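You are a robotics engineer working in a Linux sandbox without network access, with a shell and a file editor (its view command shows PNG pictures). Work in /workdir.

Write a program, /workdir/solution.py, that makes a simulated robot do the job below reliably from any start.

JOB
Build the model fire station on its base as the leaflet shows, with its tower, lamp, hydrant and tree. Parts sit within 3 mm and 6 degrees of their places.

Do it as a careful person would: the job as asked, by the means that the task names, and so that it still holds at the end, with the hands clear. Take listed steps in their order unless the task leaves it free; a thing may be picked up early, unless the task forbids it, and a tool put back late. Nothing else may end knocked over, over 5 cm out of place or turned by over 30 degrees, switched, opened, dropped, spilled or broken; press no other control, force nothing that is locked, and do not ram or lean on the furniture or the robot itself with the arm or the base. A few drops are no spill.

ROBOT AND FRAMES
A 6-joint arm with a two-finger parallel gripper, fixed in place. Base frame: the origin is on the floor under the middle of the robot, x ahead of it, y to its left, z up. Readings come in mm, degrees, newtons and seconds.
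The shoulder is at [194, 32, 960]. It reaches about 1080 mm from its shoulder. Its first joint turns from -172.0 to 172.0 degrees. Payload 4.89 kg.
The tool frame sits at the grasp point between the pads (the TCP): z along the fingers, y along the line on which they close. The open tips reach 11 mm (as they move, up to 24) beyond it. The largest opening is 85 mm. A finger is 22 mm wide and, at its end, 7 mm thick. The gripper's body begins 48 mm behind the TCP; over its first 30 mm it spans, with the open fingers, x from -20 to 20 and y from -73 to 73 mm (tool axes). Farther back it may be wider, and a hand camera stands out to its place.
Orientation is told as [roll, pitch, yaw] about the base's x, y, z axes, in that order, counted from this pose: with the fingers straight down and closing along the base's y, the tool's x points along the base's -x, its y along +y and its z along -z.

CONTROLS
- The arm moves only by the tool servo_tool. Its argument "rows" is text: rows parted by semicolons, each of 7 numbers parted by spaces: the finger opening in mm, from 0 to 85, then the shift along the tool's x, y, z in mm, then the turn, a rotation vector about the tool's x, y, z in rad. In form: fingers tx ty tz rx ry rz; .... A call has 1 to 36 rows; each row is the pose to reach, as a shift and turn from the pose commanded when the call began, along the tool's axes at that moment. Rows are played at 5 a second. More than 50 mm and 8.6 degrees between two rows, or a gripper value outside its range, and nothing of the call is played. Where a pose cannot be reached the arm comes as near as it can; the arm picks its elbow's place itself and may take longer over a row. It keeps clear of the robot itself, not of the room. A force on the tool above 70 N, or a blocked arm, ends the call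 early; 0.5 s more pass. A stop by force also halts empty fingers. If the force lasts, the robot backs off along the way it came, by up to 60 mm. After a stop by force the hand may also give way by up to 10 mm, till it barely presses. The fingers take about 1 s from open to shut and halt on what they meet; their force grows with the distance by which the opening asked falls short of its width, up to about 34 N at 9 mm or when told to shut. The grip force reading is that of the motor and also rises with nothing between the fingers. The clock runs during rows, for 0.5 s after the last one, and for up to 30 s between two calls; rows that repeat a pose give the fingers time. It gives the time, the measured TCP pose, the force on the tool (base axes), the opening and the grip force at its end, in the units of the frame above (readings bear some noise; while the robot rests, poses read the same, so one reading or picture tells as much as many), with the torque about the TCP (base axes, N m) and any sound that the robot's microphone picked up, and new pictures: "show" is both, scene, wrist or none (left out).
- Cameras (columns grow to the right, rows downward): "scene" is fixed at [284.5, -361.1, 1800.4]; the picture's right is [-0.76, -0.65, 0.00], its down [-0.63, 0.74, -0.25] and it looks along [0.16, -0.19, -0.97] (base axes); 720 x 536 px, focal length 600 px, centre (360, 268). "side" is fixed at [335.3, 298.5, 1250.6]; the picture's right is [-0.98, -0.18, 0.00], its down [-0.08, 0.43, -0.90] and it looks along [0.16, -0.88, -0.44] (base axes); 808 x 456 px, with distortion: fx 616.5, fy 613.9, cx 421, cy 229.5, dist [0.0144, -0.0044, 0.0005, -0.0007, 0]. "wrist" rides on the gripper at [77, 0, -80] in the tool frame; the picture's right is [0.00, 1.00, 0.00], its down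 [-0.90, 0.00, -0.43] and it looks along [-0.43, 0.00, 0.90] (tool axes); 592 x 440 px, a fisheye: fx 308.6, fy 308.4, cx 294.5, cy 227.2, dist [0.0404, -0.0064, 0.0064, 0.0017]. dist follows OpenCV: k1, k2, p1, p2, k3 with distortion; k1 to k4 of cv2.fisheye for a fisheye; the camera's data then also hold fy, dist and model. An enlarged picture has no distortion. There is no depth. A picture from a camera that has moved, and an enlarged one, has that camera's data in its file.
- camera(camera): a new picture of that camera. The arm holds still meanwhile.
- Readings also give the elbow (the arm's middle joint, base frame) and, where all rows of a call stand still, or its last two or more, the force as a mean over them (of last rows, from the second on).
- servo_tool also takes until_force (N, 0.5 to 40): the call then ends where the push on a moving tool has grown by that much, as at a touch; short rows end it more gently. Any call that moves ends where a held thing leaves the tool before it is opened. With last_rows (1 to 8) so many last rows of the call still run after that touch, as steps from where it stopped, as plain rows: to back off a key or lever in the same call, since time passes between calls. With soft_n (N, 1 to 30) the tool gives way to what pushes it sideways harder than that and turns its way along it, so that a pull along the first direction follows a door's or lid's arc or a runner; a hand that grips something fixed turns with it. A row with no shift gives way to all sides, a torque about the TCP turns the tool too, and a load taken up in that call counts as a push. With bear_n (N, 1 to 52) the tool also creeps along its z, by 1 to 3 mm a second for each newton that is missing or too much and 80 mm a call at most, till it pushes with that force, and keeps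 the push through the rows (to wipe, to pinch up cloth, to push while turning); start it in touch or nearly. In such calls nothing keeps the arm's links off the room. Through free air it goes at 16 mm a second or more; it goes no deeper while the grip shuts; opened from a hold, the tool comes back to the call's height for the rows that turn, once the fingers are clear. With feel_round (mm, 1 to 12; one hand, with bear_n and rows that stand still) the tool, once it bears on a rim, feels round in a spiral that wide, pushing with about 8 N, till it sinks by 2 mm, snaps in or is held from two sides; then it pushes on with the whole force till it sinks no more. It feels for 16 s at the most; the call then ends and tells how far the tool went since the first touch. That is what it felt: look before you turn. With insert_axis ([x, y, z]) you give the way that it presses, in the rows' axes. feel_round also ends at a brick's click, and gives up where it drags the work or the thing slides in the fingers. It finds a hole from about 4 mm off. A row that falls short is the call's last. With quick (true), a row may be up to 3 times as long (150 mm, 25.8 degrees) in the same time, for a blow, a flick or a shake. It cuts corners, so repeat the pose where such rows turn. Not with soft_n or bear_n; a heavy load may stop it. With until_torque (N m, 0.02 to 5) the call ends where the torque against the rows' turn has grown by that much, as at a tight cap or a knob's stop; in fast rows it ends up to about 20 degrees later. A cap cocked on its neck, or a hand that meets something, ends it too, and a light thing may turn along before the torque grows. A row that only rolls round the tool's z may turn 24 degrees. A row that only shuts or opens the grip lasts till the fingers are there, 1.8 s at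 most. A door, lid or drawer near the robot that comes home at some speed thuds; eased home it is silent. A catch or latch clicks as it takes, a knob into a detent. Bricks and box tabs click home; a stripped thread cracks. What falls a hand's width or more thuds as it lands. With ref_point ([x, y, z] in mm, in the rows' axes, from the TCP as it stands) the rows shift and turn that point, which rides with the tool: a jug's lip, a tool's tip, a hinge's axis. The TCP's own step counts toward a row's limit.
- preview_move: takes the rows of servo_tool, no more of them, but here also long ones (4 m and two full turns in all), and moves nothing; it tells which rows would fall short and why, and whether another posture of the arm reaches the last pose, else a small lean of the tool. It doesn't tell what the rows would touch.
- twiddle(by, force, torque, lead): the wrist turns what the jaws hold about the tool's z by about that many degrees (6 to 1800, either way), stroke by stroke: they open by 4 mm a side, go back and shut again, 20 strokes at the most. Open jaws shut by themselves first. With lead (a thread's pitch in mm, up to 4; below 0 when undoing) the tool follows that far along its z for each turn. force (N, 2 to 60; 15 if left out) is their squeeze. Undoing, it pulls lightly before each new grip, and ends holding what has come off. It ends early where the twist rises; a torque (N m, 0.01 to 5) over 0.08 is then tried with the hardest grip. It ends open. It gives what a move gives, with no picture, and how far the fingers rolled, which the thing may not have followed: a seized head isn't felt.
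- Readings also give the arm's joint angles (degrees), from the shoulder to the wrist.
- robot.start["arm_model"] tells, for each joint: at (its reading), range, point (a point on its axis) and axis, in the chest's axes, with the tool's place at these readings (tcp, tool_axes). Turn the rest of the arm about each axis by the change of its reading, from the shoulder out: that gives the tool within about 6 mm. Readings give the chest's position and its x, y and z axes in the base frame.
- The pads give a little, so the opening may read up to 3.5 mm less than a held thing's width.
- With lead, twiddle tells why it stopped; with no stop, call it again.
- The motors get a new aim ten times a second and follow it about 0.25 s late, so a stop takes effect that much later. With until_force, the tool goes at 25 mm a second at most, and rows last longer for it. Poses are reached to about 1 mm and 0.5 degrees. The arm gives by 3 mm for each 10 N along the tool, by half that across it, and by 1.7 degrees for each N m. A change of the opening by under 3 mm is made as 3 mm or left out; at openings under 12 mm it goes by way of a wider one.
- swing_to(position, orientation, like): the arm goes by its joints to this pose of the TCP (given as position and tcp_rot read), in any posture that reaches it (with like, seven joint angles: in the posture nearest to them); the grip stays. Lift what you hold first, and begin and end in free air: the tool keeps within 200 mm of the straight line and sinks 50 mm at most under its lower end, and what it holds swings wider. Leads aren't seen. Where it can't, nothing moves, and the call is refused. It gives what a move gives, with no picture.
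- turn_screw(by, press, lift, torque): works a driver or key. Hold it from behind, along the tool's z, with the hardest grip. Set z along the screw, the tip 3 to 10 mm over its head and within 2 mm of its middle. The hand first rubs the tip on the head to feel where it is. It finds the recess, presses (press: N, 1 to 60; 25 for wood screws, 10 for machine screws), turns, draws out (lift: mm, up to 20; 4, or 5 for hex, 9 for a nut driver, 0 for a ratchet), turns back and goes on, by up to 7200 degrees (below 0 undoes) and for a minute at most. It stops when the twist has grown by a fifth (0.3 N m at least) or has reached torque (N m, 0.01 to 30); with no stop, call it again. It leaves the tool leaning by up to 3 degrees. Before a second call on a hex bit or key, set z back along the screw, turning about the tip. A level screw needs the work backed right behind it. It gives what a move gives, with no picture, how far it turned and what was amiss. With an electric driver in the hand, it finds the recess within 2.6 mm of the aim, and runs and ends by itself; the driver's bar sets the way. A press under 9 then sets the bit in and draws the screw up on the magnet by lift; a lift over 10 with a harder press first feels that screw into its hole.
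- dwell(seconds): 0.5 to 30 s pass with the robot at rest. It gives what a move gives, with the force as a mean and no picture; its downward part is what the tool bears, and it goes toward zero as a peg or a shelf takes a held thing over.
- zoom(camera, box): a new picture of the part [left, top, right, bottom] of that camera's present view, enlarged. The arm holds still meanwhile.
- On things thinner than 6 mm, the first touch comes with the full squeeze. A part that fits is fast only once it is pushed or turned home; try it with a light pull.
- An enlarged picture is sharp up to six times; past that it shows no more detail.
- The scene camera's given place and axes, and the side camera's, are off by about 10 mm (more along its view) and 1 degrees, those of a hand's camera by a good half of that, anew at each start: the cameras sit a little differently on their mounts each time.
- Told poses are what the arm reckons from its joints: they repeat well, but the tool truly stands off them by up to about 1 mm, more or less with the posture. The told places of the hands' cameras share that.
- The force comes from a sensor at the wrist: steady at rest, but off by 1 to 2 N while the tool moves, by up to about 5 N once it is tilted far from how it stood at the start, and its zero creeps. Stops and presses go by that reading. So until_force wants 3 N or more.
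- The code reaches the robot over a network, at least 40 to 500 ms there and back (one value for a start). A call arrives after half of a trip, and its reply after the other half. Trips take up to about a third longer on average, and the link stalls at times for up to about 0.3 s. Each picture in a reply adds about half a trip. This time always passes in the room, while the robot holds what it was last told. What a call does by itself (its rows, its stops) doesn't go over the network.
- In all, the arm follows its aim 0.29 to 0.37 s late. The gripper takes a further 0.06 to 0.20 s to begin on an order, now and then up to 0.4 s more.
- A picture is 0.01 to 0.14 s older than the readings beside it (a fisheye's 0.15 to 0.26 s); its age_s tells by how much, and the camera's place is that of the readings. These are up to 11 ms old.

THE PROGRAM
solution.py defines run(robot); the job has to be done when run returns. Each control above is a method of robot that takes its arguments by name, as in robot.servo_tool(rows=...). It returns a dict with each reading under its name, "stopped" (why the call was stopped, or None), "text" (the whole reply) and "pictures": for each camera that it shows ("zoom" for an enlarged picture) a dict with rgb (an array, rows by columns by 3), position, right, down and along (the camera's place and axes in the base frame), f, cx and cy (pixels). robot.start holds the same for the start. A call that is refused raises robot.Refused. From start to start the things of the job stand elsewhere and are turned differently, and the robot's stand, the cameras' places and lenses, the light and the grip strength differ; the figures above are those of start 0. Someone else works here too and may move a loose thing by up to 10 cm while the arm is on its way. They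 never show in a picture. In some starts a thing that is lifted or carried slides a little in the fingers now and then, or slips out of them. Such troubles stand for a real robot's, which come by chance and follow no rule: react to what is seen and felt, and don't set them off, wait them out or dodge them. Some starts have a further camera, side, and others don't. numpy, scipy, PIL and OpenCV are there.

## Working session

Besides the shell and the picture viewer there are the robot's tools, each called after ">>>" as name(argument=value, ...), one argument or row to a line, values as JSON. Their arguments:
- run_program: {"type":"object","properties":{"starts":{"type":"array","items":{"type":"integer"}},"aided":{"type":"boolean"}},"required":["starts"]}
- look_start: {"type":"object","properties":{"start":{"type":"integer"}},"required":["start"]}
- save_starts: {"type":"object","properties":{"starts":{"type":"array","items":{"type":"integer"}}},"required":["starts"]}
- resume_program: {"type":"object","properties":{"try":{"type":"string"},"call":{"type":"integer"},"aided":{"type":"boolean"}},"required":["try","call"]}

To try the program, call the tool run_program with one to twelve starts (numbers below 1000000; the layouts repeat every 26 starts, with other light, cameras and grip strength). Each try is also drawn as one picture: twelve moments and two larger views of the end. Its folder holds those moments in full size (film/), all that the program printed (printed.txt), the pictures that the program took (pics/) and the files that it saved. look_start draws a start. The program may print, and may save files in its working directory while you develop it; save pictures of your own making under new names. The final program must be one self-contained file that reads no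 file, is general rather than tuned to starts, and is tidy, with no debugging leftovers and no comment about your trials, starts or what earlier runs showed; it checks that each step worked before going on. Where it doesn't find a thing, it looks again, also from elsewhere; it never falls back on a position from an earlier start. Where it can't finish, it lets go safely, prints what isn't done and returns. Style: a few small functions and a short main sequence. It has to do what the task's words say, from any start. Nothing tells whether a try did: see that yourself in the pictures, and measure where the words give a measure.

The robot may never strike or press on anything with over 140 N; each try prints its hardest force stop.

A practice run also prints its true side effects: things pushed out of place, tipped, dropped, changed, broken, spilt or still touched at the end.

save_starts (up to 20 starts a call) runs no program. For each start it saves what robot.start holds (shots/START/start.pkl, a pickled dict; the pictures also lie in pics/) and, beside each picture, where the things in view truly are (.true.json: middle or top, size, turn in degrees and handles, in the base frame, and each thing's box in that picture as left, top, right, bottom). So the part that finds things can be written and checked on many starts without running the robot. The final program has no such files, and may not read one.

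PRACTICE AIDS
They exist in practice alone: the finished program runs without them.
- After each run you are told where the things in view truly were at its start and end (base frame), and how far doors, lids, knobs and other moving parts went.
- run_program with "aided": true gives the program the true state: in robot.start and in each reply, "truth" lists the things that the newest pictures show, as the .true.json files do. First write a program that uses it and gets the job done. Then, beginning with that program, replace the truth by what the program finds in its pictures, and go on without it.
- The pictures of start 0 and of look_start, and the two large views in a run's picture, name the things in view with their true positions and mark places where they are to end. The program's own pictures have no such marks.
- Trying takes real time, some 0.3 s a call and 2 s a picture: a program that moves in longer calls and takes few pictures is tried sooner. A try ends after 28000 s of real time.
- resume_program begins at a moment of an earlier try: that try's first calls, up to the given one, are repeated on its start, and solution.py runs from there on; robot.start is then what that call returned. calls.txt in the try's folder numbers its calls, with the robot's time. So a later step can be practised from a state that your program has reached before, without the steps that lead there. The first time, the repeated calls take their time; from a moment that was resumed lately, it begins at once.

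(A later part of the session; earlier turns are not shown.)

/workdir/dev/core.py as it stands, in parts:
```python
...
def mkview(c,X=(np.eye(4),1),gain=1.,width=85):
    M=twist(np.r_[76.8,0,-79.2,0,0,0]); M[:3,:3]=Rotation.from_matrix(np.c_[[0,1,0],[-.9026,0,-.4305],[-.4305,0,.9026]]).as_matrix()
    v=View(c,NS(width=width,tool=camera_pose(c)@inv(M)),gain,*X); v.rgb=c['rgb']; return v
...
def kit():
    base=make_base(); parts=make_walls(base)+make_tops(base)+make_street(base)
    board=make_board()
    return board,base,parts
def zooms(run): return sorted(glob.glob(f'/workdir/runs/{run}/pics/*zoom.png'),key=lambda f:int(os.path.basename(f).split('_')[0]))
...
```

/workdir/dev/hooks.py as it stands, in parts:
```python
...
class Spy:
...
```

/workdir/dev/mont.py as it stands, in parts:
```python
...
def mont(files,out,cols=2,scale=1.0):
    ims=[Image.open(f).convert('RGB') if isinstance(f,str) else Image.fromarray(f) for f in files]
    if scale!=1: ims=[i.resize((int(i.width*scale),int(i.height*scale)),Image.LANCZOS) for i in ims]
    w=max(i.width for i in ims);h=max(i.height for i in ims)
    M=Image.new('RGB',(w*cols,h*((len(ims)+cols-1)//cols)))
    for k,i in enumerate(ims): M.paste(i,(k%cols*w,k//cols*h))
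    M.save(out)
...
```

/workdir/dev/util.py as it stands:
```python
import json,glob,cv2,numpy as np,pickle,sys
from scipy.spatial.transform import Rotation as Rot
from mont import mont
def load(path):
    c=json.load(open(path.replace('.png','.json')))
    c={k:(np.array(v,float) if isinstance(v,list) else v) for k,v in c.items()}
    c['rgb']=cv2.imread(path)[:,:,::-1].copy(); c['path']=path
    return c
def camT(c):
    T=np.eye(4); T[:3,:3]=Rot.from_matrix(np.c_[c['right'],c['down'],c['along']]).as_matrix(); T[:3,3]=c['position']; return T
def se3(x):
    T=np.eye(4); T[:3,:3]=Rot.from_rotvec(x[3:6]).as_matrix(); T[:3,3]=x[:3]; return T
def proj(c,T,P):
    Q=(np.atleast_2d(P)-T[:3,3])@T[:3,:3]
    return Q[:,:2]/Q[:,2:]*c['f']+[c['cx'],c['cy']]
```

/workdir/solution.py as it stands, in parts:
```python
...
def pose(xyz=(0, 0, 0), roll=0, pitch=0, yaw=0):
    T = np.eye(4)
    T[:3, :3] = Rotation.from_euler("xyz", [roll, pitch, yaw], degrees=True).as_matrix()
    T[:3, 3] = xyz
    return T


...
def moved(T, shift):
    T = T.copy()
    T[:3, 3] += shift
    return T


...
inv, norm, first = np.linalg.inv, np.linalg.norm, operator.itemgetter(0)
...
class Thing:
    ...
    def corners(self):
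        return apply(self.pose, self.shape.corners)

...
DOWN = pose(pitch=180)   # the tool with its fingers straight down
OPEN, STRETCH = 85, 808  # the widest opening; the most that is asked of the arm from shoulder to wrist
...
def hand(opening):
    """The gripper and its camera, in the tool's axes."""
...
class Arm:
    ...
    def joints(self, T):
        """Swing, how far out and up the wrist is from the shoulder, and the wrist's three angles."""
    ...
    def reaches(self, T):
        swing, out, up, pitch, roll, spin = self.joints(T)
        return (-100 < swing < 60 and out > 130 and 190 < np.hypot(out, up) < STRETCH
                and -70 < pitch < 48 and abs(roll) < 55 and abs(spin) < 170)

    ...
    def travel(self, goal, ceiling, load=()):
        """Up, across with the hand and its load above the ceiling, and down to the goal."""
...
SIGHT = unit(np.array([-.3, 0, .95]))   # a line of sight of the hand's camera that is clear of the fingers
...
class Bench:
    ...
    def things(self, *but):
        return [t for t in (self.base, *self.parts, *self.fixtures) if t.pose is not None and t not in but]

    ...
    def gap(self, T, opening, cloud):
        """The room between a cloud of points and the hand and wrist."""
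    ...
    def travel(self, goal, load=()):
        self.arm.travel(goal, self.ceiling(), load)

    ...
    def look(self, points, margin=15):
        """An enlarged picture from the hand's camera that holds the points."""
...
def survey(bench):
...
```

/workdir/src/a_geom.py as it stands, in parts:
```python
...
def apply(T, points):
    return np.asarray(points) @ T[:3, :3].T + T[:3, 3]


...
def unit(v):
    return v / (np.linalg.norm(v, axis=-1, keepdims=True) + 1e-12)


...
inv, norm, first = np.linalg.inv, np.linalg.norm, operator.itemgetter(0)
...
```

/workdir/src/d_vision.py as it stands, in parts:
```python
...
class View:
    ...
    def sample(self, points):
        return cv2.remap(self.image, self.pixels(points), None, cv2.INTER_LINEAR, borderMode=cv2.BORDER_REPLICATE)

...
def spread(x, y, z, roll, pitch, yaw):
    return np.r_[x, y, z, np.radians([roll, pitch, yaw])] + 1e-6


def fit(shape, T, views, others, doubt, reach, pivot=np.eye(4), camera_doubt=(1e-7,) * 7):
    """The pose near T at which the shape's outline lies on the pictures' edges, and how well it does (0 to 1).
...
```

>>> run_program(
  starts=[16,2,5,22,19,53,79,20],
  aided=true,
)

```text
start 16: the program ran to its end; ended at 880 s after 398 calls; force stops 0; side effects: none; picture: runs/020_start16/film.png
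truly, at the start (base frame, mm): diorama base middle [656.0, -356.0, 803.0], turned 77.0 degrees; long brick wall middle [719.0, -102.0, 790.0], turned -90.0 degrees; short brick wall middle [644.0, -147.0, 790.0], turned -90.0 degrees; short brick wall middle [644.0, -47.0, 790.0], turned -90.0 degrees; red bay door middle [567.0, -147.0, 774.0], turned -90.0 degrees; red bay door middle [567.0, -47.0, 774.0], turned -90.0 degrees; name wall middle [494.0, -282.0, 764.0], turned -90.0 degrees; station roof middle [734.0, -675.0, 761.0], turned 5.0 degrees; hose tower middle [498.0, -712.0, 803.0], turned 111.0 degrees; belfry middle [561.0, -597.0, 767.0], turned -179.0 degrees; green spire middle [409.0, -490.0, 763.0], turned 33.0 degrees; street lamp middle [470.0, -186.0, 782.0], turned 125.0 degrees; hydrant middle [409.0, -293.0, 746.0], turned 90.0 degrees; model tree middle [402.0, -610.0, 775.0], turned -98.0 degrees; black work board middle [589.0, -347.0, 749.0], turned -90.0 degrees
truly, at the end (base frame, mm): diorama base middle [656.0, -356.0, 803.0], turned 77.0 degrees; long brick wall middle [588.0, -376.0, 810.0], turned -103.0 degrees; short brick wall middle [610.0, -452.0, 810.0], turned -13.0 degrees; short brick wall middle [641.0, -317.0, 810.0], turned -13.0 degrees; red bay door middle [655.0, -427.0, 794.0], turned -103.0 degrees; red bay door middle [671.0, -359.0, 794.0], turned -103.0 degrees; name wall middle [663.0, -394.0, 836.0], turned -103.0 degrees; station roof middle [625.0, -385.0, 865.0], turned 77.0 degrees; hose tower middle [636.0, -257.0, 823.0], turned 167.0 degrees; belfry middle [637.0, -257.0, 891.0], turned -103.0 degrees; green spire middle [637.0, -257.0, 920.0], turned 77.0 degrees; street lamp middle [689.0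, -478.0, 802.0], turned 163.0 degrees; hydrant middle [726.0, -327.0, 777.0], turned -97.0 degrees; model tree middle [721.0, -273.0, 803.0], turned 32.0 degrees; leaflet middle [895.0, -373.0, 873.0], turned -87.0 degrees; black work board middle [589.0, -347.0, 749.0], turned -90.0 degrees
Not done: nothing

start 2: the program ran to its end; ended at 830 s after 359 calls; force stops 0; side effects: none; picture: runs/020_start2/film.png
truly, at the start (base frame, mm): diorama base middle [546.0, -476.0, 803.0], turned -89.0 degrees; long brick wall middle [614.0, -230.0, 790.0], turned -89.0 degrees; short brick wall middle [539.0, -276.0, 790.0], turned -89.0 degrees; short brick wall middle [538.0, -176.0, 790.0], turned -89.0 degrees; red bay door middle [462.0, -278.0, 774.0], turned -89.0 degrees; red bay door middle [461.0, -178.0, 774.0], turned -89.0 degrees; name wall middle [392.0, -414.0, 764.0], turned -89.0 degrees; station roof middle [590.0, -776.0, 761.0], turned -177.0 degrees; hose tower middle [465.0, -842.0, 803.0], turned -43.0 degrees; belfry middle [326.0, -732.0, 767.0], turned 168.0 degrees; green spire middle [437.0, -649.0, 765.0], turned 19.0 degrees; street lamp middle [346.0, -329.0, 782.0], turned -142.0 degrees; hydrant middle [337.0, -658.0, 757.0], turned -33.0 degrees; model tree middle [361.0, -607.0, 783.0], turned 30.0 degrees
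truly, at the end (base frame, mm): diorama base middle [546.0, -476.0, 803.0], turned -89.0 degrees; long brick wall middle [607.0, -441.0, 810.0], turned -89.0 degrees; short brick wall middle [568.0, -371.0, 810.0], turned 1.0 degrees; short brick wall middle [570.0, -511.0, 810.0], turned 1.0 degrees; red bay door middle [530.0, -407.0, 794.0], turned -89.0 degrees; red bay door middle [530.0, -477.0, 794.0], turned -89.0 degrees; name wall middle [530.0, -442.0, 836.0], turned -89.0 degrees; station roof middle [569.0, -441.0, 865.0], turned -89.0 degrees; hose tower middle [589.0, -568.0, 823.0], turned -89.0 degrees; belfry middle [589.0, -568.0, 891.0], turned -179.0 degrees; green spire middle [589.0, -568.0, 920.0], turned 1.0 degrees; street lamp middle [484.0, -365.0, 802.0], turned -69.0 degrees; hydrant middle [484.0, -521.0, 777.0], turned 54.0 degrees; model tree middle [503.0, -573.0, 803.0], turned 3.0 degrees; black work board middle [488.0, -477.0, 749.0], turned -89.0 degrees; leaflet middle [815.0, -535.0, 873.0], turned -92.0 degrees
Not done: nothing

start 5: the program ran to its end; ended at 843 s after 375 calls; force stops 0; side effects: none; picture: runs/020_start5/film.png
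truly, at the start (base frame, mm): diorama base middle [647.0, -497.0, 803.0], turned -90.0 degrees; long brick wall middle [719.0, -252.0, 790.0], turned -90.0 degrees; short brick wall middle [644.0, -297.0, 790.0], turned -90.0 degrees; short brick wall middle [644.0, -197.0, 790.0], turned -90.0 degrees; red bay door middle [567.0, -297.0, 774.0], turned -90.0 degrees; red bay door middle [567.0, -197.0, 774.0], turned -90.0 degrees; name wall middle [494.0, -432.0, 764.0], turned -90.0 degrees; station roof middle [676.0, -829.0, 761.0], turned -112.0 degrees; hose tower middle [421.0, -425.0, 803.0], turned -6.0 degrees; belfry middle [438.0, -514.0, 767.0], turned -138.0 degrees; green spire middle [474.0, -645.0, 765.0], turned -157.0 degrees; street lamp middle [579.0, -701.0, 782.0], turned -60.0 degrees; hydrant middle [569.0, -345.0, 757.0], turned 7.0 degrees; model tree middle [433.0, -787.0, 783.0], turned 178.0 degrees; black work board middle [589.0, -497.0, 749.0], turned -90.0 degrees
truly, at the end (base frame, mm): diorama base middle [647.0, -497.0, 803.0], turned -90.0 degrees; long brick wall middle [709.0, -462.0, 810.0], turned -90.0 degrees; short brick wall middle [671.0, -392.0, 810.0], turned 0.0 degrees; short brick wall middle [671.0, -532.0, 810.0], turned 0.0 degrees; red bay door middle [632.0, -427.0, 794.0], turned -90.0 degrees; red bay door middle [632.0, -497.0, 794.0], turned -90.0 degrees; name wall middle [632.0, -462.0, 836.0], turned -90.0 degrees; station roof middle [671.0, -462.0, 865.0], turned -90.0 degrees; hose tower middle [689.0, -589.0, 823.0], turned 0.0 degrees; belfry middle [689.0, -589.0, 891.0], turned -180.0 degrees; green spire middle [690.0, -589.0, 920.0], turned -180.0 degrees; street lamp middle [587.0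, -384.0, 802.0], turned -3.0 degrees; hydrant middle [585.0, -541.0, 777.0], turned 70.0 degrees; model tree middle [604.0, -593.0, 803.0], turned 149.0 degrees; black work board middle [589.0, -497.0, 749.0], turned -90.0 degrees; leaflet middle [886.0, -442.0, 873.0], turned -88.0 degrees
roof: the roof is not where it was
Not done: nothing

start 22: the program ran to its end; ended at 1123 s after 450 calls; force stops 0; side effects: none; picture: runs/020_start22/film.png
truly, at the start (base frame, mm): diorama base middle [558.0, -526.0, 803.0], turned -84.0 degrees; long brick wall middle [619.0, -302.0, 790.0], turned -90.0 degrees; short brick wall middle [544.0, -347.0, 790.0], turned -90.0 degrees; short brick wall middle [544.0, -247.0, 790.0], turned -90.0 degrees; red bay door middle [467.0, -347.0, 774.0], turned -90.0 degrees; red bay door middle [467.0, -247.0, 774.0], turned -90.0 degrees; name wall middle [394.0, -482.0, 764.0], turned -90.0 degrees; station roof middle [584.0, -870.0, 761.0], turned 78.0 degrees; hose tower middle [386.0, -786.0, 803.0], turned -24.0 degrees; belfry middle [474.0, -745.0, 767.0], turned 141.0 degrees; green spire middle [417.0, -899.0, 765.0], turned -174.0 degrees; street lamp middle [387.0, -385.0, 782.0], turned -29.0 degrees; hydrant middle [429.0, -554.0, 757.0], turned 23.0 degrees; model tree middle [429.0, -680.0, 783.0], turned 175.0 degrees; black work board middle [489.0, -547.0, 749.0], turned -90.0 degrees
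truly, at the end (base frame, mm): diorama base middle [529.0, -537.0, 803.0], turned -85.0 degrees; long brick wall middle [587.0, -497.0, 810.0], turned -85.0 degrees; short brick wall middle [543.0, -431.0, 810.0], turned 5.0 degrees; short brick wall middle [556.0, -570.0, 810.0], turned 5.0 degrees; red bay door middle [508.0, -469.0, 794.0], turned -85.0 degrees; red bay door middle [515.0, -539.0, 794.0], turned -85.0 degrees; name wall middle [511.0, -504.0, 836.0], turned -85.0 degrees; station roof middle [549.0, -500.0, 865.0], turned 95.0 degrees; hose tower middle [580.0, -625.0, 823.0], turned 6.0 degrees; belfry middle [580.0, -625.0, 891.0], turned 96.0 degrees; green spire middle [580.0, -625.0, 920.0], turned -174.0 degrees; street lamp middle [459.0, -431.0, 802.0], turned 49.0 degrees; hydrant middle [471.0, -587.0, 777.0], turned 17.0 degrees; model tree middle [495.0, -637.0, 803.0], turned 144.0 degrees; black work board middle [489.0, -547.0, 749.0], turned -90.0 degrees; leaflet middle [797.0, -587.0, 873.0], turned -93.0 degrees
left wall: it does not go down onto its place
Not done: nothing

start 19: the program ran to its end; ended at 286 s after 116 calls; force stops 0; side effects: none; picture: runs/020_start19/film.png
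truly, at the start (base frame, mm): diorama base middle [491.0, -577.0, 803.0], turned -90.0 degrees; long brick wall middle [563.0, -332.0, 790.0], turned -90.0 degrees; short brick wall middle [488.0, -377.0, 790.0], turned -90.0 degrees; short brick wall middle [488.0, -277.0, 790.0], turned -90.0 degrees; red bay door middle [411.0, -377.0, 774.0], turned -90.0 degrees; red bay door middle [411.0, -277.0, 774.0], turned -90.0 degrees; name wall middle [338.0, -512.0, 764.0], turned -90.0 degrees; station roof middle [505.0, -926.0, 761.0], turned 85.0 degrees; hose tower middle [376.0, -917.0, 803.0], turned 14.0 degrees; belfry middle [394.0, -795.0, 767.0], turned 126.0 degrees; green spire middle [257.0, -770.0, 764.0], turned 133.0 degrees; street lamp middle [312.0, -293.0, 782.0], turned -10.0 degrees; hydrant middle [384.0, -543.0, 757.0], turned -33.0 degrees; model tree middle [460.0, -768.0, 783.0], turned -3.0 degrees
truly, at the end (base frame, mm): diorama base middle [491.0, -577.0, 803.0], turned -90.0 degrees; long brick wall middle [560.0, -332.0, 790.0], turned -90.0 degrees; short brick wall middle [488.0, -377.0, 790.0], turned -90.0 degrees; short brick wall middle [488.0, -277.0, 790.0], turned -90.0 degrees; red bay door middle [411.0, -377.0, 774.0], turned -90.0 degrees; red bay door middle [411.0, -277.0, 774.0], turned -90.0 degrees; name wall middle [338.0, -512.0, 764.0], turned -90.0 degrees; station roof middle [505.0, -926.0, 761.0], turned 85.0 degrees; hose tower middle [376.0, -917.0, 803.0], turned 14.0 degrees; belfry middle [394.0, -795.0, 767.0], turned 126.0 degrees; green spire middle [257.0, -770.0, 764.0], turned 133.0 degrees; street lamp middle [312.0, -293.0, 782.0], turned -10.0 degrees; hydrant middle [384.0, -543.0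, 757.0], turned -33.0 degrees; model tree middle [460.0, -768.0, 783.0], turned -3.0 degrees; leaflet middle [765.0, -559.0, 873.0], turned -99.0 degrees; black work board middle [433.0, -577.0, 749.0], turned -90.0 degrees
long wall: the fingers did not close on it
long wall: the fingers did not close on it
long wall: the fingers did not close on it
long wall: the fingers did not close on it
long wall: the fingers did not close on it
long wall: the fingers did not close on it
Stopped: the long wall could not be put in
Not done: long wall, left wall, right wall, left door, right door, name wall, roof, tower, belfry, spire, tree, hydrant, lamp

start 53: the program ran to its end; ended at 691 s after 246 calls; force stops 0; side effects: none; picture: runs/020_start53/film.png
truly, at the start (base frame, mm): diorama base middle [547.0, -497.0, 803.0], turned -90.0 degrees; long brick wall middle [619.0, -252.0, 790.0], turned -90.0 degrees; short brick wall middle [544.0, -297.0, 790.0], turned -90.0 degrees; short brick wall middle [544.0, -197.0, 790.0], turned -90.0 degrees; red bay door middle [467.0, -297.0, 774.0], turned -90.0 degrees; red bay door middle [467.0, -197.0, 774.0], turned -90.0 degrees; name wall middle [394.0, -432.0, 764.0], turned -90.0 degrees; station roof middle [644.0, -822.0, 761.0], turned 118.0 degrees; hose tower middle [328.0, -530.0, 803.0], turned -176.0 degrees; belfry middle [342.0, -825.0, 767.0], turned -22.0 degrees; green spire middle [454.0, -688.0, 765.0], turned -132.0 degrees; street lamp middle [364.0, -277.0, 782.0], turned 146.0 degrees; hydrant middle [306.0, -596.0, 749.0], turned 58.0 degrees; model tree middle [364.0, -643.0, 783.0], turned 55.0 degrees
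truly, at the end (base frame, mm): diorama base middle [547.0, -497.0, 803.0], turned -90.0 degrees; long brick wall middle [610.0, -462.0, 810.0], turned -90.0 degrees; short brick wall middle [571.0, -392.0, 810.0], turned 0.0 degrees; short brick wall middle [591.0, -291.0, 758.0], turned -172.0 degrees; red bay door middle [467.0, -297.0, 774.0], turned -90.0 degrees; red bay door middle [467.0, -197.0, 774.0], turned -90.0 degrees; name wall middle [394.0, -432.0, 764.0], turned -90.0 degrees; station roof middle [644.0, -822.0, 761.0], turned 118.0 degrees; hose tower middle [328.0, -530.0, 803.0], turned -176.0 degrees; belfry middle [342.0, -825.0, 767.0], turned -22.0 degrees; green spire middle [454.0, -688.0, 765.0], turned -132.0 degrees; street lamp middle [364.0, -277.0, 782.0], turned 146.0 degrees; hydrant middle [306.0, -596.0, 749.0], turned 58.0 degrees; model tree middle [364.0, -643.0, 783.0], turned 55.0 degrees; black work board middle [489.0, -497.0, 749.0], turned -90.0 degrees; leaflet middle [796.0, -455.0, 873.0], turned -92.0 degrees
left wall: the arm did not get where it was sent
right wall: the arm did not get where it was sent
right wall: the right wall is not where it was
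right wall: the right wall was not found
right wall: the fingers did not close on it
right wall: there is no way to grasp it
right wall: there is no way to grasp it
Stopped: the right wall could not be put in
Not done: right wall, left door, right door, name wall, roof, tower, belfry, spire, tree, hydrant, lamp

start 79: the program ran to its end; ended at 879 s after 388 calls; force stops 0; side effects: none; picture: runs/020_start79/film.png
truly, at the start (base frame, mm): diorama base middle [547.0, -497.0, 803.0], turned -90.0 degrees; long brick wall middle [619.0, -252.0, 790.0], turned -90.0 degrees; short brick wall middle [544.0, -297.0, 790.0], turned -90.0 degrees; short brick wall middle [544.0, -197.0, 790.0], turned -90.0 degrees; red bay door middle [467.0, -297.0, 774.0], turned -90.0 degrees; red bay door middle [467.0, -197.0, 774.0], turned -90.0 degrees; name wall middle [394.0, -432.0, 764.0], turned -90.0 degrees; station roof middle [644.0, -822.0, 761.0], turned 118.0 degrees; hose tower middle [328.0, -530.0, 803.0], turned -176.0 degrees; belfry middle [342.0, -825.0, 767.0], turned -23.0 degrees; green spire middle [454.0, -688.0, 765.0], turned -132.0 degrees; street lamp middle [364.0, -277.0, 782.0], turned 146.0 degrees; hydrant middle [306.0, -596.0, 749.0], turned 58.0 degrees; model tree middle [364.0, -643.0, 783.0], turned 55.0 degrees; black work board middle [489.0, -497.0, 749.0], turned -90.0 degrees
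truly, at the end (base frame, mm): diorama base middle [547.0, -497.0, 803.0], turned -90.0 degrees; long brick wall middle [609.0, -462.0, 810.0], turned -90.0 degrees; short brick wall middle [571.0, -392.0, 810.0], turned 0.0 degrees; short brick wall middle [571.0, -532.0, 810.0], turned 0.0 degrees; red bay door middle [532.0, -427.0, 794.0], turned -90.0 degrees; red bay door middle [532.0, -497.0, 794.0], turned -90.0 degrees; name wall middle [532.0, -462.0, 836.0], turned -90.0 degrees; station roof middle [570.0, -462.0, 865.0], turned 90.0 degrees; hose tower middle [589.0, -589.0, 823.0], turned -180.0 degrees; belfry middle [589.0, -589.0, 891.0], turned 0.0 degrees; green spire middle [589.0, -590.0, 920.0], turned 180.0 degrees; street lamp middle [487.0, -385.0, 802.0], turned -129.0 degrees; hydrant middle [485.0, -541.0, 777.0], turned 82.0 degrees; model tree middle [503.0, -593.0, 803.0], turned 31.0 degrees; black work board middle [489.0, -497.0, 749.0], turned -90.0 degrees; leaflet middle [796.0, -455.0, 873.0], turned -92.0 degrees
hydrant: the fingers met something on the way down
Not done: nothing

start 20: the program ran to its end; ended at 758 s after 373 calls; force stops 0; side effects: none; picture: runs/020_start20/film.png
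truly, at the start (base frame, mm): diorama base middle [598.0, -445.0, 803.0], turned -91.0 degrees; long brick wall middle [672.0, -201.0, 790.0], turned -91.0 degrees; short brick wall middle [597.0, -245.0, 790.0], turned -91.0 degrees; short brick wall middle [598.0, -145.0, 790.0], turned -91.0 degrees; red bay door middle [520.0, -244.0, 774.0], turned -91.0 degrees; red bay door middle [521.0, -144.0, 774.0], turned -91.0 degrees; name wall middle [446.0, -379.0, 764.0], turned -91.0 degrees; station roof middle [611.0, -758.0, 761.0], turned -78.0 degrees; hose tower middle [502.0, -819.0, 803.0], turned 101.0 degrees; belfry middle [356.0, -754.0, 765.0], turned 66.0 degrees; green spire middle [392.0, -573.0, 765.0], turned 179.0 degrees; street lamp middle [466.0, -757.0, 782.0], turned 90.0 degrees; hydrant middle [492.0, -320.0, 757.0], turned 49.0 degrees; model tree middle [377.0, -637.0, 783.0], turned 105.0 degrees; black work board middle [540.0, -444.0, 749.0], turned -91.0 degrees
truly, at the end (base frame, mm): diorama base middle [598.0, -445.0, 803.0], turned -91.0 degrees; long brick wall middle [661.0, -411.0, 810.0], turned -90.0 degrees; short brick wall middle [623.0, -341.0, 810.0], turned -1.0 degrees; short brick wall middle [622.0, -481.0, 810.0], turned -1.0 degrees; red bay door middle [583.0, -445.0, 794.0], turned -90.0 degrees; red bay door middle [584.0, -375.0, 794.0], turned -90.0 degrees; name wall middle [584.0, -410.0, 836.0], turned -90.0 degrees; station roof middle [622.0, -410.0, 865.0], turned -91.0 degrees; hose tower middle [640.0, -537.0, 823.0], turned 90.0 degrees; belfry middle [639.0, -537.0, 891.0], turned 90.0 degrees; green spire middle [640.0, -537.0, 920.0], turned 180.0 degrees; street lamp middle [539.0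, -332.0, 802.0], turned 168.0 degrees; hydrant middle [536.0, -488.0, 777.0], turned 67.0 degrees; model tree middle [554.0, -541.0, 803.0], turned 79.0 degrees; black work board middle [540.0, -444.0, 749.0], turned -91.0 degrees; leaflet middle [863.0, -523.0, 873.0], turned -85.0 degrees
Not done: nothing
```

```bash
cd /workdir; python3 dev/rep.py runs/020_start{53,22,5,79} | grep -v "cost inf" | cut -c1-200 | head -110; grep gripped runs/020_start19/log.txt | head -3; grep -h gripped runs/020_start*/log.txt | awk '{printf "%s:%s ", $4, $NF}'
```

```text
== runs/020_start53
   [18 44] find belfry 4 0.66 False
   [60 170] TROUBLE left wall the arm did not get where it was sent [stopped in row 7: the held thing left th, heard: thud] clock: 169.5
   [113 293] TROUBLE right wall the arm did not get where it was sent [stopped in row 8: the held thing left th, heard: thud] clock: 293.4
   [126 323] find right wall 4 0.46 ((558.66 -299.02 747.90 | -0.00 -0.00 96.15), TRUE-est [  1.3   5.  -10.8] tilt 90)
   [130 336] find right wall 2 0.43 ((559.74 -305.06 747.94 | -0.00 0.00 97.77), TRUE-est [  0.3  11.1 -10.8] tilt 90)
   [133 348] measure right wall (-0.40 0.63 -0.00 | 0.03 -0.01 -0.30) 0.47 TRUE-est [  0.3  11.1 -10.8] tilt 90
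   [133 348] TROUBLE right wall the right wall is not where it was [] 2.43 times; it has an f, cx and cy of its own
   [142 378] find right wall 2 0.40 False
   [150 398] find right wall 4 0.60 ((552.94 -294.12 747.94 | 0.00 0.00 96.75), TRUE-est [  7.1   0.1 -10.8] tilt 90)
   [154 411] find right wall 2 0.40 False
   [162 430] find right wall 4 0.40 False
   [166 443] find right wall 2 0.40 False
   [174 463] find right wall 4 0.41 ((538.61 -293.80 747.99 | 0.00 0.00 96.09), TRUE-est [ 21.4  -0.2 -10.8] tilt 90)
   [174 463] TROUBLE right wall the right wall was not found [] 1.02 times; it has an f, cx and cy of its own
   [183 488] find right wall 2 0.40 False
   [191 509] find right wall 4 0.58 ((553.02 -294.01 747.93 | -0.00 0.00 97.23), TRUE-est [  7.    0.  -10.8] tilt 90)
   [195 522] find right wall 2 0.40 False
   [203 540] find right wall 4 0.40 ((578.08 -249.63 750.89 | 90.00 0.00 8.61), TRUE-est [-24.3  -3.   28.1] tilt 90)
   [207 555] find right wall 2 0.47 ((558.21 -284.18 746.64 | -2.16 1.61 -84.57), TRUE-est [ 0.1 -8.8 -9.4] tilt 90)
   [210 568] measure right wall (-0.27 -2.17 -0.01 | 0.06 -0.00 0.04) 0.53 TRUE-est [ 0.1 -8.8 -9.4] tilt 90
   [215 579] TROUBLE right wall the fingers did not close on it [] clock: 579.2
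   [224 607] find right wall 2 0.40 False
   [232 627] find right wall 4 0.40 ((560.38 -296.76 747.96 | -0.00 0.00 -81.53), TRUE-est [ 30.6   5.8 -31.8] tilt 90)
   [236 640] TROUBLE right wall there is no way to grasp it [] 3.97 times; it has an f, cx and cy of its own
   [245 680] TROUBLE right wall there is no way to grasp it [] 3.83 times; it has an f, cx and cy of its own
   call 60 ['heard: thud', 'stopped in row 7: the held thing left the tool; the commanded pose is now the measured one']
   call 113 ['heard: thud', 'stopped in row 8: the held thing left the tool; the commanded pose is now the measured one']
== runs/020_start22
   [18 46] calibrated (-12.30 3.55 -9.82 | 0.73 1.20 -0.83) 0.9982365631057678 base (545.17 -536.75 745.84 | -0.06 -0.07 -83.90) 0.34
   [28 77] calibrated (5.96 7.28 -9.86 | 0.50 0.56 -0.40) 1.001887879007237 base (528.40 -537.29 748.10 | -0.08 0.05 -84.66) 0.65
   [28 77] find roof 4 0.66 False
   [35 124] measure long wall (-1.42 0.88 0.00 | -0.04 0.01 -0.08) 0.98 TRUE-est [1.  0.5 0.1] tilt 0
   [60 177] find left wall 2 0.84 ((543.55 -346.03 753.47 | 0.19 0.77 90.48), TRUE-est [ 0.3 -1.5 -5.3] tilt 0)
   [63 185] measure left wall (-0.64 0.45 -0.00 | 0.01 -0.01 -0.33) 0.93 TRUE-est [ 0.3 -1.5 -5.3] tilt 0
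   [68 195] measure left wall (-0.24 0.80 -0.03 | -0.59 -0.27 0.14) 0.92 TRUE-est [ 0.9 -2.2 -5.3] tilt 1
   [72 205] hold 6.1 firm (0.20 0.35 -0.00 | 0.30 -0.04 0.04) 0.87 slid (2.54 0.15 -2.80 | 0.24 -0.67 0.11) 0.89 TRUE-est [ 2.5 -0.7 -5.1] tilt 1
   [82 225]   lower 80.5 (-1.04 -0.36 88.28 | -0.10 0.41 -0.00) [0.4 0.1 1.2] 6.1 [stopped in row 4: the force on the tool ]
   [84 227] hold 6.1 firm (0.13 0.33 -0.00 | 0.22 -0.04 0.02) 0.71 slid (5.72 0.20 -1.48 | 0.31 -3.53 0.09) 0.89 TRUE-est [ 3.1 -0.7 -5.2] tilt 1
   [93 245]   lower 80.5 (-0.41 0.13 86.02 | -0.06 0.11 0.06) [0.2 0.  1. ] 6.1 [stopped in row 5: the force on the tool ]
   [101 259]   lower 80.5 (-0.17 0.13 86.14 | -0.06 0.08 0.00) [ 0.5 -0.3  0.6] 6.1 [stopped in row 4: the force on the tool ]
   [111 277]   lower 80.5 (-0.55 -0.06 85.81 | -0.01 0.30 -0.01) [0.  0.3 0.6] 6.1 [stopped in row 5: the force on the tool ]
   [125 313] TROUBLE left wall it does not go down onto its place [] clock: 312.7
   [164 405] measure right wall (-0.32 1.33 -0.00 | -0.02 0.01 -0.05) 0.96 TRUE-est [ 1.4 -0.7  0.4] tilt 0
   [269 647] plan roof cost 12.3 ((-0.00 -3.50 32.10 | 180.00 45.00 -90.00), 85)
   [351 850] measure spire (-1.22 -0.17 0.01 | -0.01 0.00 -0.05) 0.95 TRUE-est [-0.1 -0.  -3.3] tilt 0
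== runs/020_start5
   [18 38] find right wall 4 0.66 False
   [18 38] find belfry 4 0.66 False
   [18 38] find hydrant 4 0.66 False
   [18 38] find belfry 4 0.47 ((438.22 -513.79 748.15 | 0.00 -0.00 132.11), TRUE-est [-0.2 -0.2  0.5] tilt 0)
   [162 350] plan name wall cost 7.6 ((14.10 0.00 38.10 | 180.00 -45.00 180.00), 30)
   [175 375] measure base (0.37 -0.12 -0.00 | -0.00 0.00 -0.09) 0.57 TRUE-est [-0.2 -0.3  0.4] tilt 0
   [192 415] measure roof (0.03 0.20 0.00 | -0.00 0.00 -0.00) 0.04 TRUE-est [-76.2 -14.4   0.8] tilt 0
   [192 415] TROUBLE roof the roof is not where it was [] 0.91 times; it has an f, cx and cy of its own
   [197 425] find base 2 0.49 ((646.75 -496.77 748.22 | 0.00 -0.00 -89.95), TRUE-est [ 0.2 -0.2  0.2] tilt 0)
   [204 460] measure roof (-0.73 0.45 0.12 | 0.02 0.02 -0.02) 0.60 TRUE-est [0.4 0.5 0.9] tilt 0
== runs/020_start79
   [18 39] find belfry 4 0.66 False
   [209 450]   lower -6 (-0.34 0.17 3.01 | 0.03 0.18 -0.12) [-1.8 -0.2  3.2] 28.0 [stopped in row 10: the force on the tool]
   [211 452] hold 28.0 firm (0.20 0.03 0.05 | -0.01 0.19 0.05) 0.20 slid (-0.02 -0.02 -2.70 | -0.10 -0.16 0.11) 0.77 TRUE-est [ 0.7 -0.1 -3.2] tilt 0
   [262 561] hold 34.0 firm (-0.79 0.11 -0.16 | -0.01 -0.28 0.04) 0.74 slid (-0.51 0.04 -1.85 | 0.01 0.63 -0.03) 0.88 TRUE-est [ 1.1  0.9 -2.5] tilt 1
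   [289 617] hold 40.0 firm (-0.07 -0.00 0.05 | 0.03 -0.03 -0.03) 0.87 slid (-0.22 0.00 0.24 | 0.04 -0.12 -0.05) 0.86 TRUE-est [ 0.7  0.4 -4.6] tilt 0
   [333 727] TROUBLE hydrant the fingers met something on the way down [stopped in row 8: the force on the tool ] clock: 726.8
[29 94] gripped 6.1 [ 0.   0.6 -0.1] 4.6
[46 132] gripped 6.1 [0.5 0.6 0.1] 5.9
[63 171] gripped 6.1 [-0.1  0.2  0.6] 6.2
6.0:36.6 6.0:36.4 6.0:36.5 6.0:36.7 6.0:36.5 6.0:36.0 69.6:17.5 38.0:17.1 34.0:17.8 40.0:17.7 34.0:17.5 12.4:17.5 12.4:17.7 13.6:19.3 6.1:4.6 6.1:5.9 6.1:6.2 6.1:5.4 6.1:4.3 6.1:6.4 5.9:39.4 5.9:39.3 5.9:38.9 5.9:39.3 5.9:39.3 5.9:39.2 69.4:19.1 37.8:18.5 33.9:18.0 40.2:19.0 35.1:17.7 12.5:17.0 13.7:17.9 6.1:32.6 6.1:32.1 6.1:32.5 6.1:32.8 6.1:32.9 6.1:32.7 27.6:19.1 38.0:19.1 34.0:20.0 40.1:18.4 34.4:17.2 12.0:17.4 13.1:17.0 6.1:36.0 6.1:35.0 6.1:35.9 6.1:35.6 6.1:35.1 6.1:35.1 6.1:35.4 70.1:17.9 38.1:17.0 33.9:18.6 40.0:17.7 35.5:18.0 12.5:17.7 13.1:19.1 5.9:33.8 5.9:33.3 5.9:33.2 5.9:33.3 5.9:33.7 5.9:33.6 70.1:20.5 38.1:20.0 34.1:19.7 40.0:20.1 34.7:20.0 12.4:18.5 13.6:20.8 6.0:43.5 6.0:43.1 6.0:43.5 6.0:43.4 3.2:0.1 6.0:39.7 6.0:38.9 6.0:38.7 6.0:38.8 6.0:39.4 6.0:39.3 28.0:18.2 38.0:18.8 34.0:18.9 40.0:19.7 35.6:18.0 12.0:18.0 13.6:19.8 
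```

```bash
cd /workdir; python3 - <<'EOF'
import json
R=[json.loads(l) for l in open(f'/workdir/runs/020_start53/replies.txt')]
for n in (29,30,31,32,33,57,58,59,60,61,62,63,64,65,66,67,68,69,76,77,78,79,110,111,112,113,114,115,116,118,120):
    r=R[n]; print(n,r.get('clock'),r.get('position'),r.get('tcp_rot'),r.get('grip_width'),r.get('grasp_force'),r.get('ft_force'),[(t['centre'],t['yaw'],t['tilt']) for t in r.get('truth') or [] if t['name'].startswith('short')])
EOF
grep -E "hold|lower -6" runs/020_start79/log.txt | cut -c1-200
```

```text
29 103.5 [618.9, -251.6, 836.2] [0.0, 0.0, -89.9] 6.0 43.5 [-0.6, -0.2, 0.7] [([544.0, -297.0, 790.0], -90.0, 0), ([544.0, -197.0, 790.0], -90.0, 0)]
30 None None None None None None [([544.0, -297.0, 790.0], -90.0, 0), ([544.0, -197.0, 790.0], -90.0, 0)]
31 106.3 [618.6, -251.5, 855.4] [0.0, 0.0, -89.9] 6.0 43.0 [-0.3, -0.3, -0.6] [([544.0, -297.0, 790.0], -90.0, 0), ([544.0, -197.0, 790.0], -90.0, 0)]
32 110.1 [609.3, -462.0, 971.3] [0.0, 0.0, -89.9] 6.0 43.9 [-0.2, 0.4, -0.5] [([544.0, -297.0, 790.0], -90.0, 0), ([544.0, -197.0, 790.0], -90.0, 0)]
33 112.0 [609.3, -461.9, 958.3] [0.0, 0.0, -89.9] 6.0 44.1 [-0.2, -0.4, 0.2] [([544.0, -297.0, 790.0], -90.0, 0), ([544.0, -197.0, 790.0], -90.0, 0)]
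57 164.3 [543.4, -296.8, 836.1] [0.0, -0.1, -89.8] 6.0 43.1 [-0.1, -0.5, 0.9] [([544.0, -297.0, 790.0], -90.0, 0), ([544.0, -197.0, 790.0], -90.0, 0)]
58 None None None None None None [([544.0, -297.0, 790.0], -90.0, 0), ([544.0, -197.0, 790.0], -90.0, 0)]
59 167.2 [543.4, -296.7, 855.5] [0.0, -0.1, -89.8] 6.0 44.0 [-0.5, -0.1, -0.2] [([543.0, -297.0, 809.0], -90.0, 0), ([544.0, -197.0, 790.0], -90.0, 0)]
60 169.5 [549.6, -312.3, 970.9] [0.2, -0.1, -74.2] 3.6 0.1 [-0.8, -0.2, 0.0] [([545.0, -297.0, 790.0], -90.0, 0), ([544.0, -197.0, 790.0], -90.0, 0)]
61 171.1 [549.6, -312.2, 970.8] [0.2, -0.2, -74.2] 3.6 0.1 [-0.5, 0.0, -0.1] [([545.0, -297.0, 790.0], -90.0, 0), ([544.0, -197.0, 790.0], -90.0, 0)]
62 175.4 [553.7, -483.7, 900.7] [0.0, -0.1, -70.4] 85.2 0.1 [-0.6, -0.2, 0.4] [([545.0, -297.0, 790.0], -90.0, 0), ([544.0, -197.0, 790.0], -90.0, 0)]
63 None None None None None None [([545.0, -297.0, 790.0], -90.0, 0), ([544.0, -197.0, 790.0], -90.0, 0)]
64 180.8 [534.3, -574.3, 916.4] [-30.1, 20.2, -160.3] 85.2 0.2 [-0.8, -0.3, 1.4] [([545.0, -297.0, 790.0], -90.0, 0), ([544.0, -197.0, 790.0], -90.0, 0)]
65 None None None None None None [([545.0, -297.0, 790.0], -90.0, 0), ([544.0, -197.0, 790.0], -90.0, 0)]
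66 187.3 [414.5, -800.3, 1016.9] [0.0, 20.0, -176.1] 85.2 0.1 [-1.0, -0.2, -0.2] [([545.0, -297.0, 790.0], -90.0, 0), ([544.0, -197.0, 790.0], -90.0, 0)]
67 None None None None None None [([545.0, -297.0, 790.0], -90.0, 0), ([544.0, -197.0, 790.0], -90.0, 0)]
68 191.4 [415.9, -605.5, 1016.5] [-0.2, 19.9, -170.6] 85.2 0.0 [-1.4, -0.5, -0.5] [([545.0, -297.0, 790.0], -90.0, 0), ([544.0, -197.0, 790.0], -90.0, 0)]
69 None None None None None None [([545.0, -297.0, 790.0], -90.0, 0), ([544.0, -197.0, 790.0], -90.0, 0)]
76 208.9 [495.1, -387.9, 940.1] [-29.8, 20.0, -180.0] 85.2 0.0 [-1.3, 0.6, 0.7] [([545.0, -297.0, 790.0], -90.0, 0), ([544.0, -197.0, 790.0], -90.0, 0)]
77 None None None None None None [([545.0, -297.0, 790.0], -90.0, 0), ([544.0, -197.0, 790.0], -90.0, 0)]
78 215.3 [544.7, -297.5, 907.0] [0.2, 0.2, -90.2] 30.8 0.1 [-0.6, -0.2, 0.5] [([545.0, -297.0, 790.0], -90.0, 0), ([544.0, -197.0, 790.0], -90.0, 0)]
79 218.4 [544.7, -297.3, 867.0] [0.2, 0.2, -90.2] 30.8 0.1 [-0.6, -0.3, 0.4] [([545.0, -297.0, 790.0], -90.0, 0), ([544.0, -197.0, 790.0], -90.0, 0)]
110 287.6 [544.5, -197.1, 835.4] [-0.1, 0.1, -90.1] 6.0 43.4 [-0.2, -0.1, 1.0] [([571.0, -392.0, 810.0], 0.0, 0), ([544.0, -197.0, 790.0], -90.0, 0)]
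111 None None None None None None [([571.0, -392.0, 810.0], 0.0, 0), ([544.0, -197.0, 790.0], -90.0, 0)]
112 290.7 [544.5, -197.4, 855.2] [-0.1, 0.1, -90.1] 6.0 42.8 [0.0, -0.6, -0.5] [([571.0, -392.0, 810.0], 0.0, 0), ([544.0, -197.0, 810.0], -90.0, 0)]
113 293.4 [571.7, -302.5, 971.0] [-0.3, 0.0, -60.0] 3.6 0.0 [-0.1, -0.2, 0.3] [([571.0, -392.0, 810.0], 0.0, 0), ([560.0, -294.0, 779.0], 178.0, 90)]
114 295.0 [571.8, -302.4, 970.9] [-0.3, -0.2, -60.0] 3.6 0.1 [-0.3, 0.2, 0.4] [([571.0, -392.0, 810.0], 0.0, 0), ([560.0, -294.0, 779.0], 178.0, 90)]
115 299.5 [553.6, -483.5, 900.5] [0.0, 0.1, -70.3] 85.2 0.1 [-0.3, 0.2, 0.6] [([571.0, -392.0, 810.0], 0.0, 0), ([560.0, -294.0, 779.0], 178.0, 90)]
116 None None None None None None [([571.0, -392.0, 810.0], 0.0, 0), ([560.0, -294.0, 779.0], 178.0, 90)]
118 None None None None None None [([571.0, -392.0, 810.0], 0.0, 0), ([560.0, -294.0, 779.0], 178.0, 90)]
120 None None None None None None [([571.0, -392.0, 810.0], 0.0, 0), ([560.0, -294.0, 779.0], 178.0, 90)]
[34 103] hold 6.0 firm (-0.01 0.22 0.00 | 0.17 -0.02 -0.04) 0.85 slid (-0.20 0.25 2.15 | 0.15 -0.21 -0.13) 0.85 TRUE-est [ 0.7  0.7 -0.4] tilt 0
[40 117]   lower -6 (0.05 0.40 -0.23 | 0.11 0.06 0.12) [-0.2 -0.6  0. ] 6.0 ['stopped in row 10: the force on the tool']
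[60 154] hold 6.0 firm (0.20 -0.06 0.01 | 0.05 -0.04 0.09) 0.87 slid (0.02 -0.07 0.75 | 0.05 1.40 0.13) 0.86 TRUE-est [ 1.2  0.5 -0.1] tilt 0
[69 173]   lower -6 (0.01 0.07 0.23 | -0.06 -0.10 -0.05) [-0.1 -0.4  0.9] 6.0 ['stopped in row 8: the force on the tool ']
[89 213] hold 6.0 firm (0.18 -0.14 0.01 | -0.05 -0.04 0.07) 0.87 slid (-0.42 -0.12 2.02 | -0.04 1.24 0.10) 0.87 TRUE-est [ 0.9  0.3 -0.7] tilt 0
[98 232]   lower -6 (-0.05 -0.20 0.00 | 0.03 -0.07 0.08) [-0.5 -0.3  0.7] 6.0 ['stopped in row 9: the force on the tool ']
[118 270] hold 6.0 firm (0.10 0.01 0.00 | -0.02 -0.02 -0.03) 0.93 slid (0.69 -0.05 -1.37 | 0.01 0.20 -0.03) 0.93 TRUE-est [ 0.6 -0.1 -0.5] tilt 0
[126 287]   lower -6 (0.35 0.37 -0.33 | -0.03 0.14 0.09) [-0.1 -1.7  1.3] 6.0 ['stopped in row 9: the force on the tool ']
[146 324] hold 6.0 firm (0.13 0.01 0.00 | 0.08 -0.05 0.01) 0.91 slid (1.06 -0.07 -1.86 | 0.14 0.12 0.05) 0.91 TRUE-est [ 0.5 -0.1 -1.4] tilt 0
[152 338]   lower -6 (0.00 -0.18 0.22 | -0.05 0.07 -0.11) [ 0.1 -0.6  0.4] 6.0 ['stopped in row 10: the force on the tool']
[172 377] hold 6.0 firm (-0.02 0.02 0.00 | 0.07 -0.02 -0.10) 0.82 slid (0.19 0.08 0.93 | 0.10 -0.62 -0.06) 0.82 TRUE-est [ 0.4 -0.2 -0.5] tilt 0
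[179 390]   lower -6 (-0.17 -0.10 0.01 | -0.27 -0.05 -0.04) [-0.2 -0.5  0.6] 6.0 ['stopped in row 9: the force on the tool ']
[199 433] hold 28.0 firm (-0.04 0.18 0.08 | 0.01 0.06 0.01) 0.78 slid (-0.05 0.18 0.19 | 0.00 0.00 0.01) 0.78 TRUE-est [ 1.3  0.  -0. ] tilt 0
[209 450]   lower -6 (-0.34 0.17 3.01 | 0.03 0.18 -0.12) [-1.8 -0.2  3.2] 28.0 ['stopped in row 10: the force on the tool']
[211 452] hold 28.0 firm (0.20 0.03 0.05 | -0.01 0.19 0.05) 0.20 slid (-0.02 -0.02 -2.70 | -0.10 -0.16 0.11) 0.77 TRUE-est [ 0.7 -0.1 -3.2] tilt 0
[218 465]   lower -6 (-0.01 -0.25 0.35 | -0.05 -0.21 0.01) [-1.1  0.1  1.2] 28.0 ['stopped in row 14: the force on the tool']
[238 509] hold 38.0 firm (-0.02 -0.00 0.02 | -0.02 0.02 0.03) 0.90 slid (-0.06 -0.01 0.24 | -0.03 -0.04 0.03) 0.89 TRUE-est [ 1.4 -0.  -0.2] tilt 0
[242 518]   lower -6 (0.07 -0.14 -0.09 | -0.02 -0.05 -0.03) [-0.2 -1.3  0.6] 38.0 ['stopped in row 19: the force on the tool']
[262 561] hold 34.0 firm (-0.79 0.11 -0.16 | -0.01 -0.28 0.04) 0.74 slid (-0.51 0.04 -1.85 | 0.01 0.63 -0.03) 0.88 TRUE-est [ 1.1  0.9 -2.5] tilt 1
[269 574]   lower -6 (0.04 0.03 0.71 | 0.05 0.10 0.04) [-0.6 -1.1  0.7] 34.0 ['stopped in row 15: the force on the tool']
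[289 617] hold 40.0 firm (-0.07 -0.00 0.05 | 0.03 -0.03 -0.03) 0.87 slid (-0.22 0.00 0.24 | 0.04 -0.12 -0.05) 0.86 TRUE-est [ 0.7  0.4 -4.6] tilt 0
[296 630]   lower -6 (0.42 -0.11 0.60 | -0.09 -0.05 -0.10) [-0.5 -0.1  0.7] 40.0 ['stopped in row 16: the force on the tool']
[316 679] hold 35.6 firm (-0.05 -0.01 0.02 | 0.01 0.01 0.01) 0.78 slid (-0.54 0.04 1.03 | -0.06 -0.31 0.00) 0.80 TRUE-est [ 0.3  0.3 -1. ] tilt 0
[320 687]   lower -6 (0.14 0.36 0.14 | 0.08 -0.01 -0.12) [-0.6 -1.   0.3] 35.6 ['stopped in row 18: the force on the tool']
[354 802] hold 12.0 firm (0.00 -0.03 0.03 | -0.01 0.03 0.00) 0.91 slid (-1.20 0.02 0.57 | -0.01 0.84 -0.00) 0.92 TRUE-est [ 0.9 -0.  -0.8] tilt 0
[359 812]   lower -6 (0.04 -0.07 0.45 | 0.04 -0.14 0.23) [-1.4 -2.3  0.8] 12.0 ['stopped in row 14: the force on the tool']
[379 863] hold 13.6 firm (-0.12 -0.26 -0.00 | -0.18 0.07 0.00) 0.87 slid (-0.08 -0.28 -0.14 | -0.22 0.15 0.00) 0.87 TRUE-est [ 1.   0.2 -1. ] tilt 1
[384 873]   lower -6 (-0.06 -0.21 -0.47 | -0.13 0.11 0.08) [-1.1 -1.2  0.5] 13.6 ['stopped in row 16: the force on the tool']
```

```bash
cd /workdir/dev; cat > t10.py <<'EOF'
from core import *
board,base,parts=kit(); I=[]
for run in ['015_start0','015_start92']:
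  X,gain,poses,idx=pickle.load(open(f'../runs/{run}/cal.pkl','rb')); Z=zooms(run)
  for p in parts[:6]+parts[7:9]:
    if p.name in idx:
        V=[mkview(load(f),X,gain=gain) for f in Z[slice(*idx[p.name])]]
        T,q=fit(p.shape,poses[p.name],V,[],spread(3,3,1,.1,.1,2),5)
        best=max(((v,s) for v in V for s in (-1,1)),key=lambda a:a[1]*unit(apply(inv(T),a[0].eye))[1])
        x,z=np.meshgrid(np.arange(-66,66,.5),np.arange(106,-3,-.5))
        I.append(np.uint8(np.clip(1.3*best[0].sample(apply(T,np.dstack([-best[1]*x,0*x+best[1]*p.shape.high[1],z]))),0,255)))
mont(I,'v.png',6,.8)
EOF
OMP_NUM_THREADS=1 python3 t10.py
```

```text
(no output)
```

View /workdir/dev/v.png

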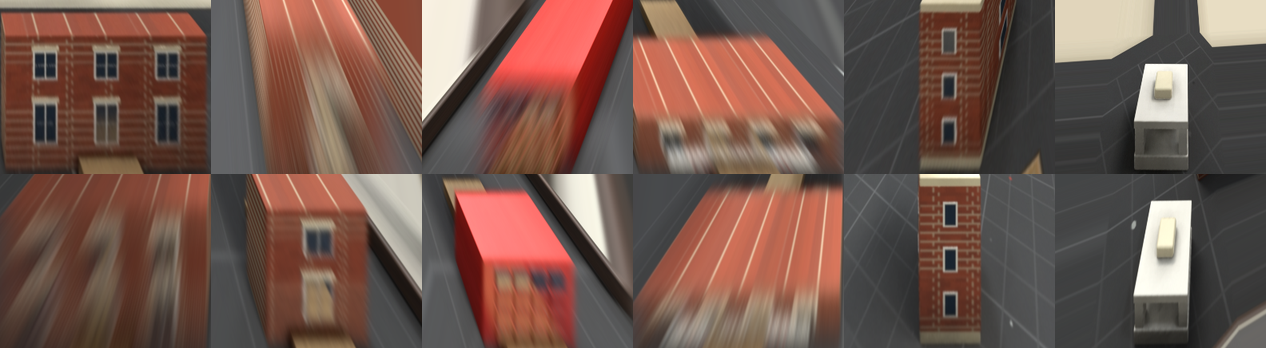

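```bash
cd /workdir; cat src/[a-x]_*.py > solution.py; cat >> solution.py <<'EOF'


def run(robot):
    robot = Spy(robot)
    bench = Bench(robot); arm = bench.arm
    survey(bench)
    cloud = bench.cloud(bench.things())
    for k in (0, 2, 4, 5):
        p = bench.parts[k]
        for side in (-1, 1):
            middle, choices = apply(p.pose, p.shape.middle), []
            swing = arm.joints(pose(middle) @ DOWN)[0]
            want = unit(p.pose[:3, :3] @ (0, -side, -.9))
            for yaw, pitch, roll in itertools.product(range(-165, 180, 15), (-40, -20, 0, 20, 45), (0,)):
                T = pose((0, 0, 0), roll, pitch, swing + yaw) @ DOWN
                sight = apply(T, SIGHT); eye = middle - 300 * sight
                T = moved(T, eye - apply(T, arm.mount[:3, 3]))
                if arm.reaches(T) and apply(T, hand(OPEN).corners)[:, 2].min() > 860 and bench.gap(T, OPEN, cloud) > 10:
                    choices.append((norm(sight - want), T))
            bench.travel(min(choices, key=first)[1])
            v = bench.look(p.corners())
            T, q = fit(p.shape, p.pose, [v], bench.things(p), spread(1, 1, .1, 0, 0, 1), 3)
            x, z = np.meshgrid(np.arange(-66, 66, .4), np.arange(88, -4, -.4))
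            im = v.sample(apply(T, np.dstack([-side * x, 0 * x + side * 3, z])))
            cv2.imwrite(f"face{k}_{side}.png", np.uint8(np.clip(im, 0, 255))[:, :, ::-1])
EOF
cat dev/hooks.py >> solution.py
```

```text
(no output)
```

>>> run_program(
  starts=[2],
  aided=true,
)

```text
start 2: the program ran to its end; ended at 112 s after 34 calls; force stops 0; side effects: none; picture: runs/021_start2/film.png
truly, at the start (base frame, mm): diorama base middle [546.0, -476.0, 803.0], turned -89.0 degrees; long brick wall middle [614.0, -230.0, 790.0], turned -89.0 degrees; short brick wall middle [539.0, -276.0, 790.0], turned -89.0 degrees; short brick wall middle [538.0, -176.0, 790.0], turned -89.0 degrees; red bay door middle [462.0, -278.0, 774.0], turned -89.0 degrees; red bay door middle [461.0, -178.0, 774.0], turned -89.0 degrees; name wall middle [392.0, -414.0, 764.0], turned -89.0 degrees; station roof middle [590.0, -776.0, 761.0], turned -177.0 degrees; hose tower middle [465.0, -842.0, 803.0], turned -43.0 degrees; belfry middle [326.0, -732.0, 767.0], turned 168.0 degrees; green spire middle [437.0, -649.0, 765.0], turned 19.0 degrees; street lamp middle [346.0, -329.0, 782.0], turned -142.0 degrees; hydrant middle [337.0, -658.0, 757.0], turned -33.0 degrees; model tree middle [361.0, -607.0, 783.0], turned 30.0 degrees
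truly, at the end (base frame, mm): diorama base middle [546.0, -476.0, 803.0], turned -89.0 degrees; long brick wall middle [614.0, -230.0, 790.0], turned -89.0 degrees; short brick wall middle [539.0, -276.0, 790.0], turned -89.0 degrees; short brick wall middle [538.0, -176.0, 790.0], turned -89.0 degrees; red bay door middle [462.0, -278.0, 774.0], turned -89.0 degrees; red bay door middle [461.0, -178.0, 774.0], turned -89.0 degrees; name wall middle [392.0, -414.0, 764.0], turned -89.0 degrees; station roof middle [590.0, -776.0, 761.0], turned -177.0 degrees; hose tower middle [465.0, -842.0, 803.0], turned -43.0 degrees; belfry middle [326.0, -732.0, 767.0], turned 168.0 degrees; green spire middle [437.0, -649.0, 765.0], turned 19.0 degrees; street lamp middle [346.0, -329.0, 782.0], turned -142.0 degrees; hydrant middle [337.0, -658.0, 757.0], turned -33.0 degrees; model tree middle [361.0, -607.0, 783.0], turned 30.0 degrees; black work board middle [488.0, -477.0, 749.0], turned -89.0 degrees; leaflet middle [815.0, -535.0, 873.0], turned -92.0 degrees
```

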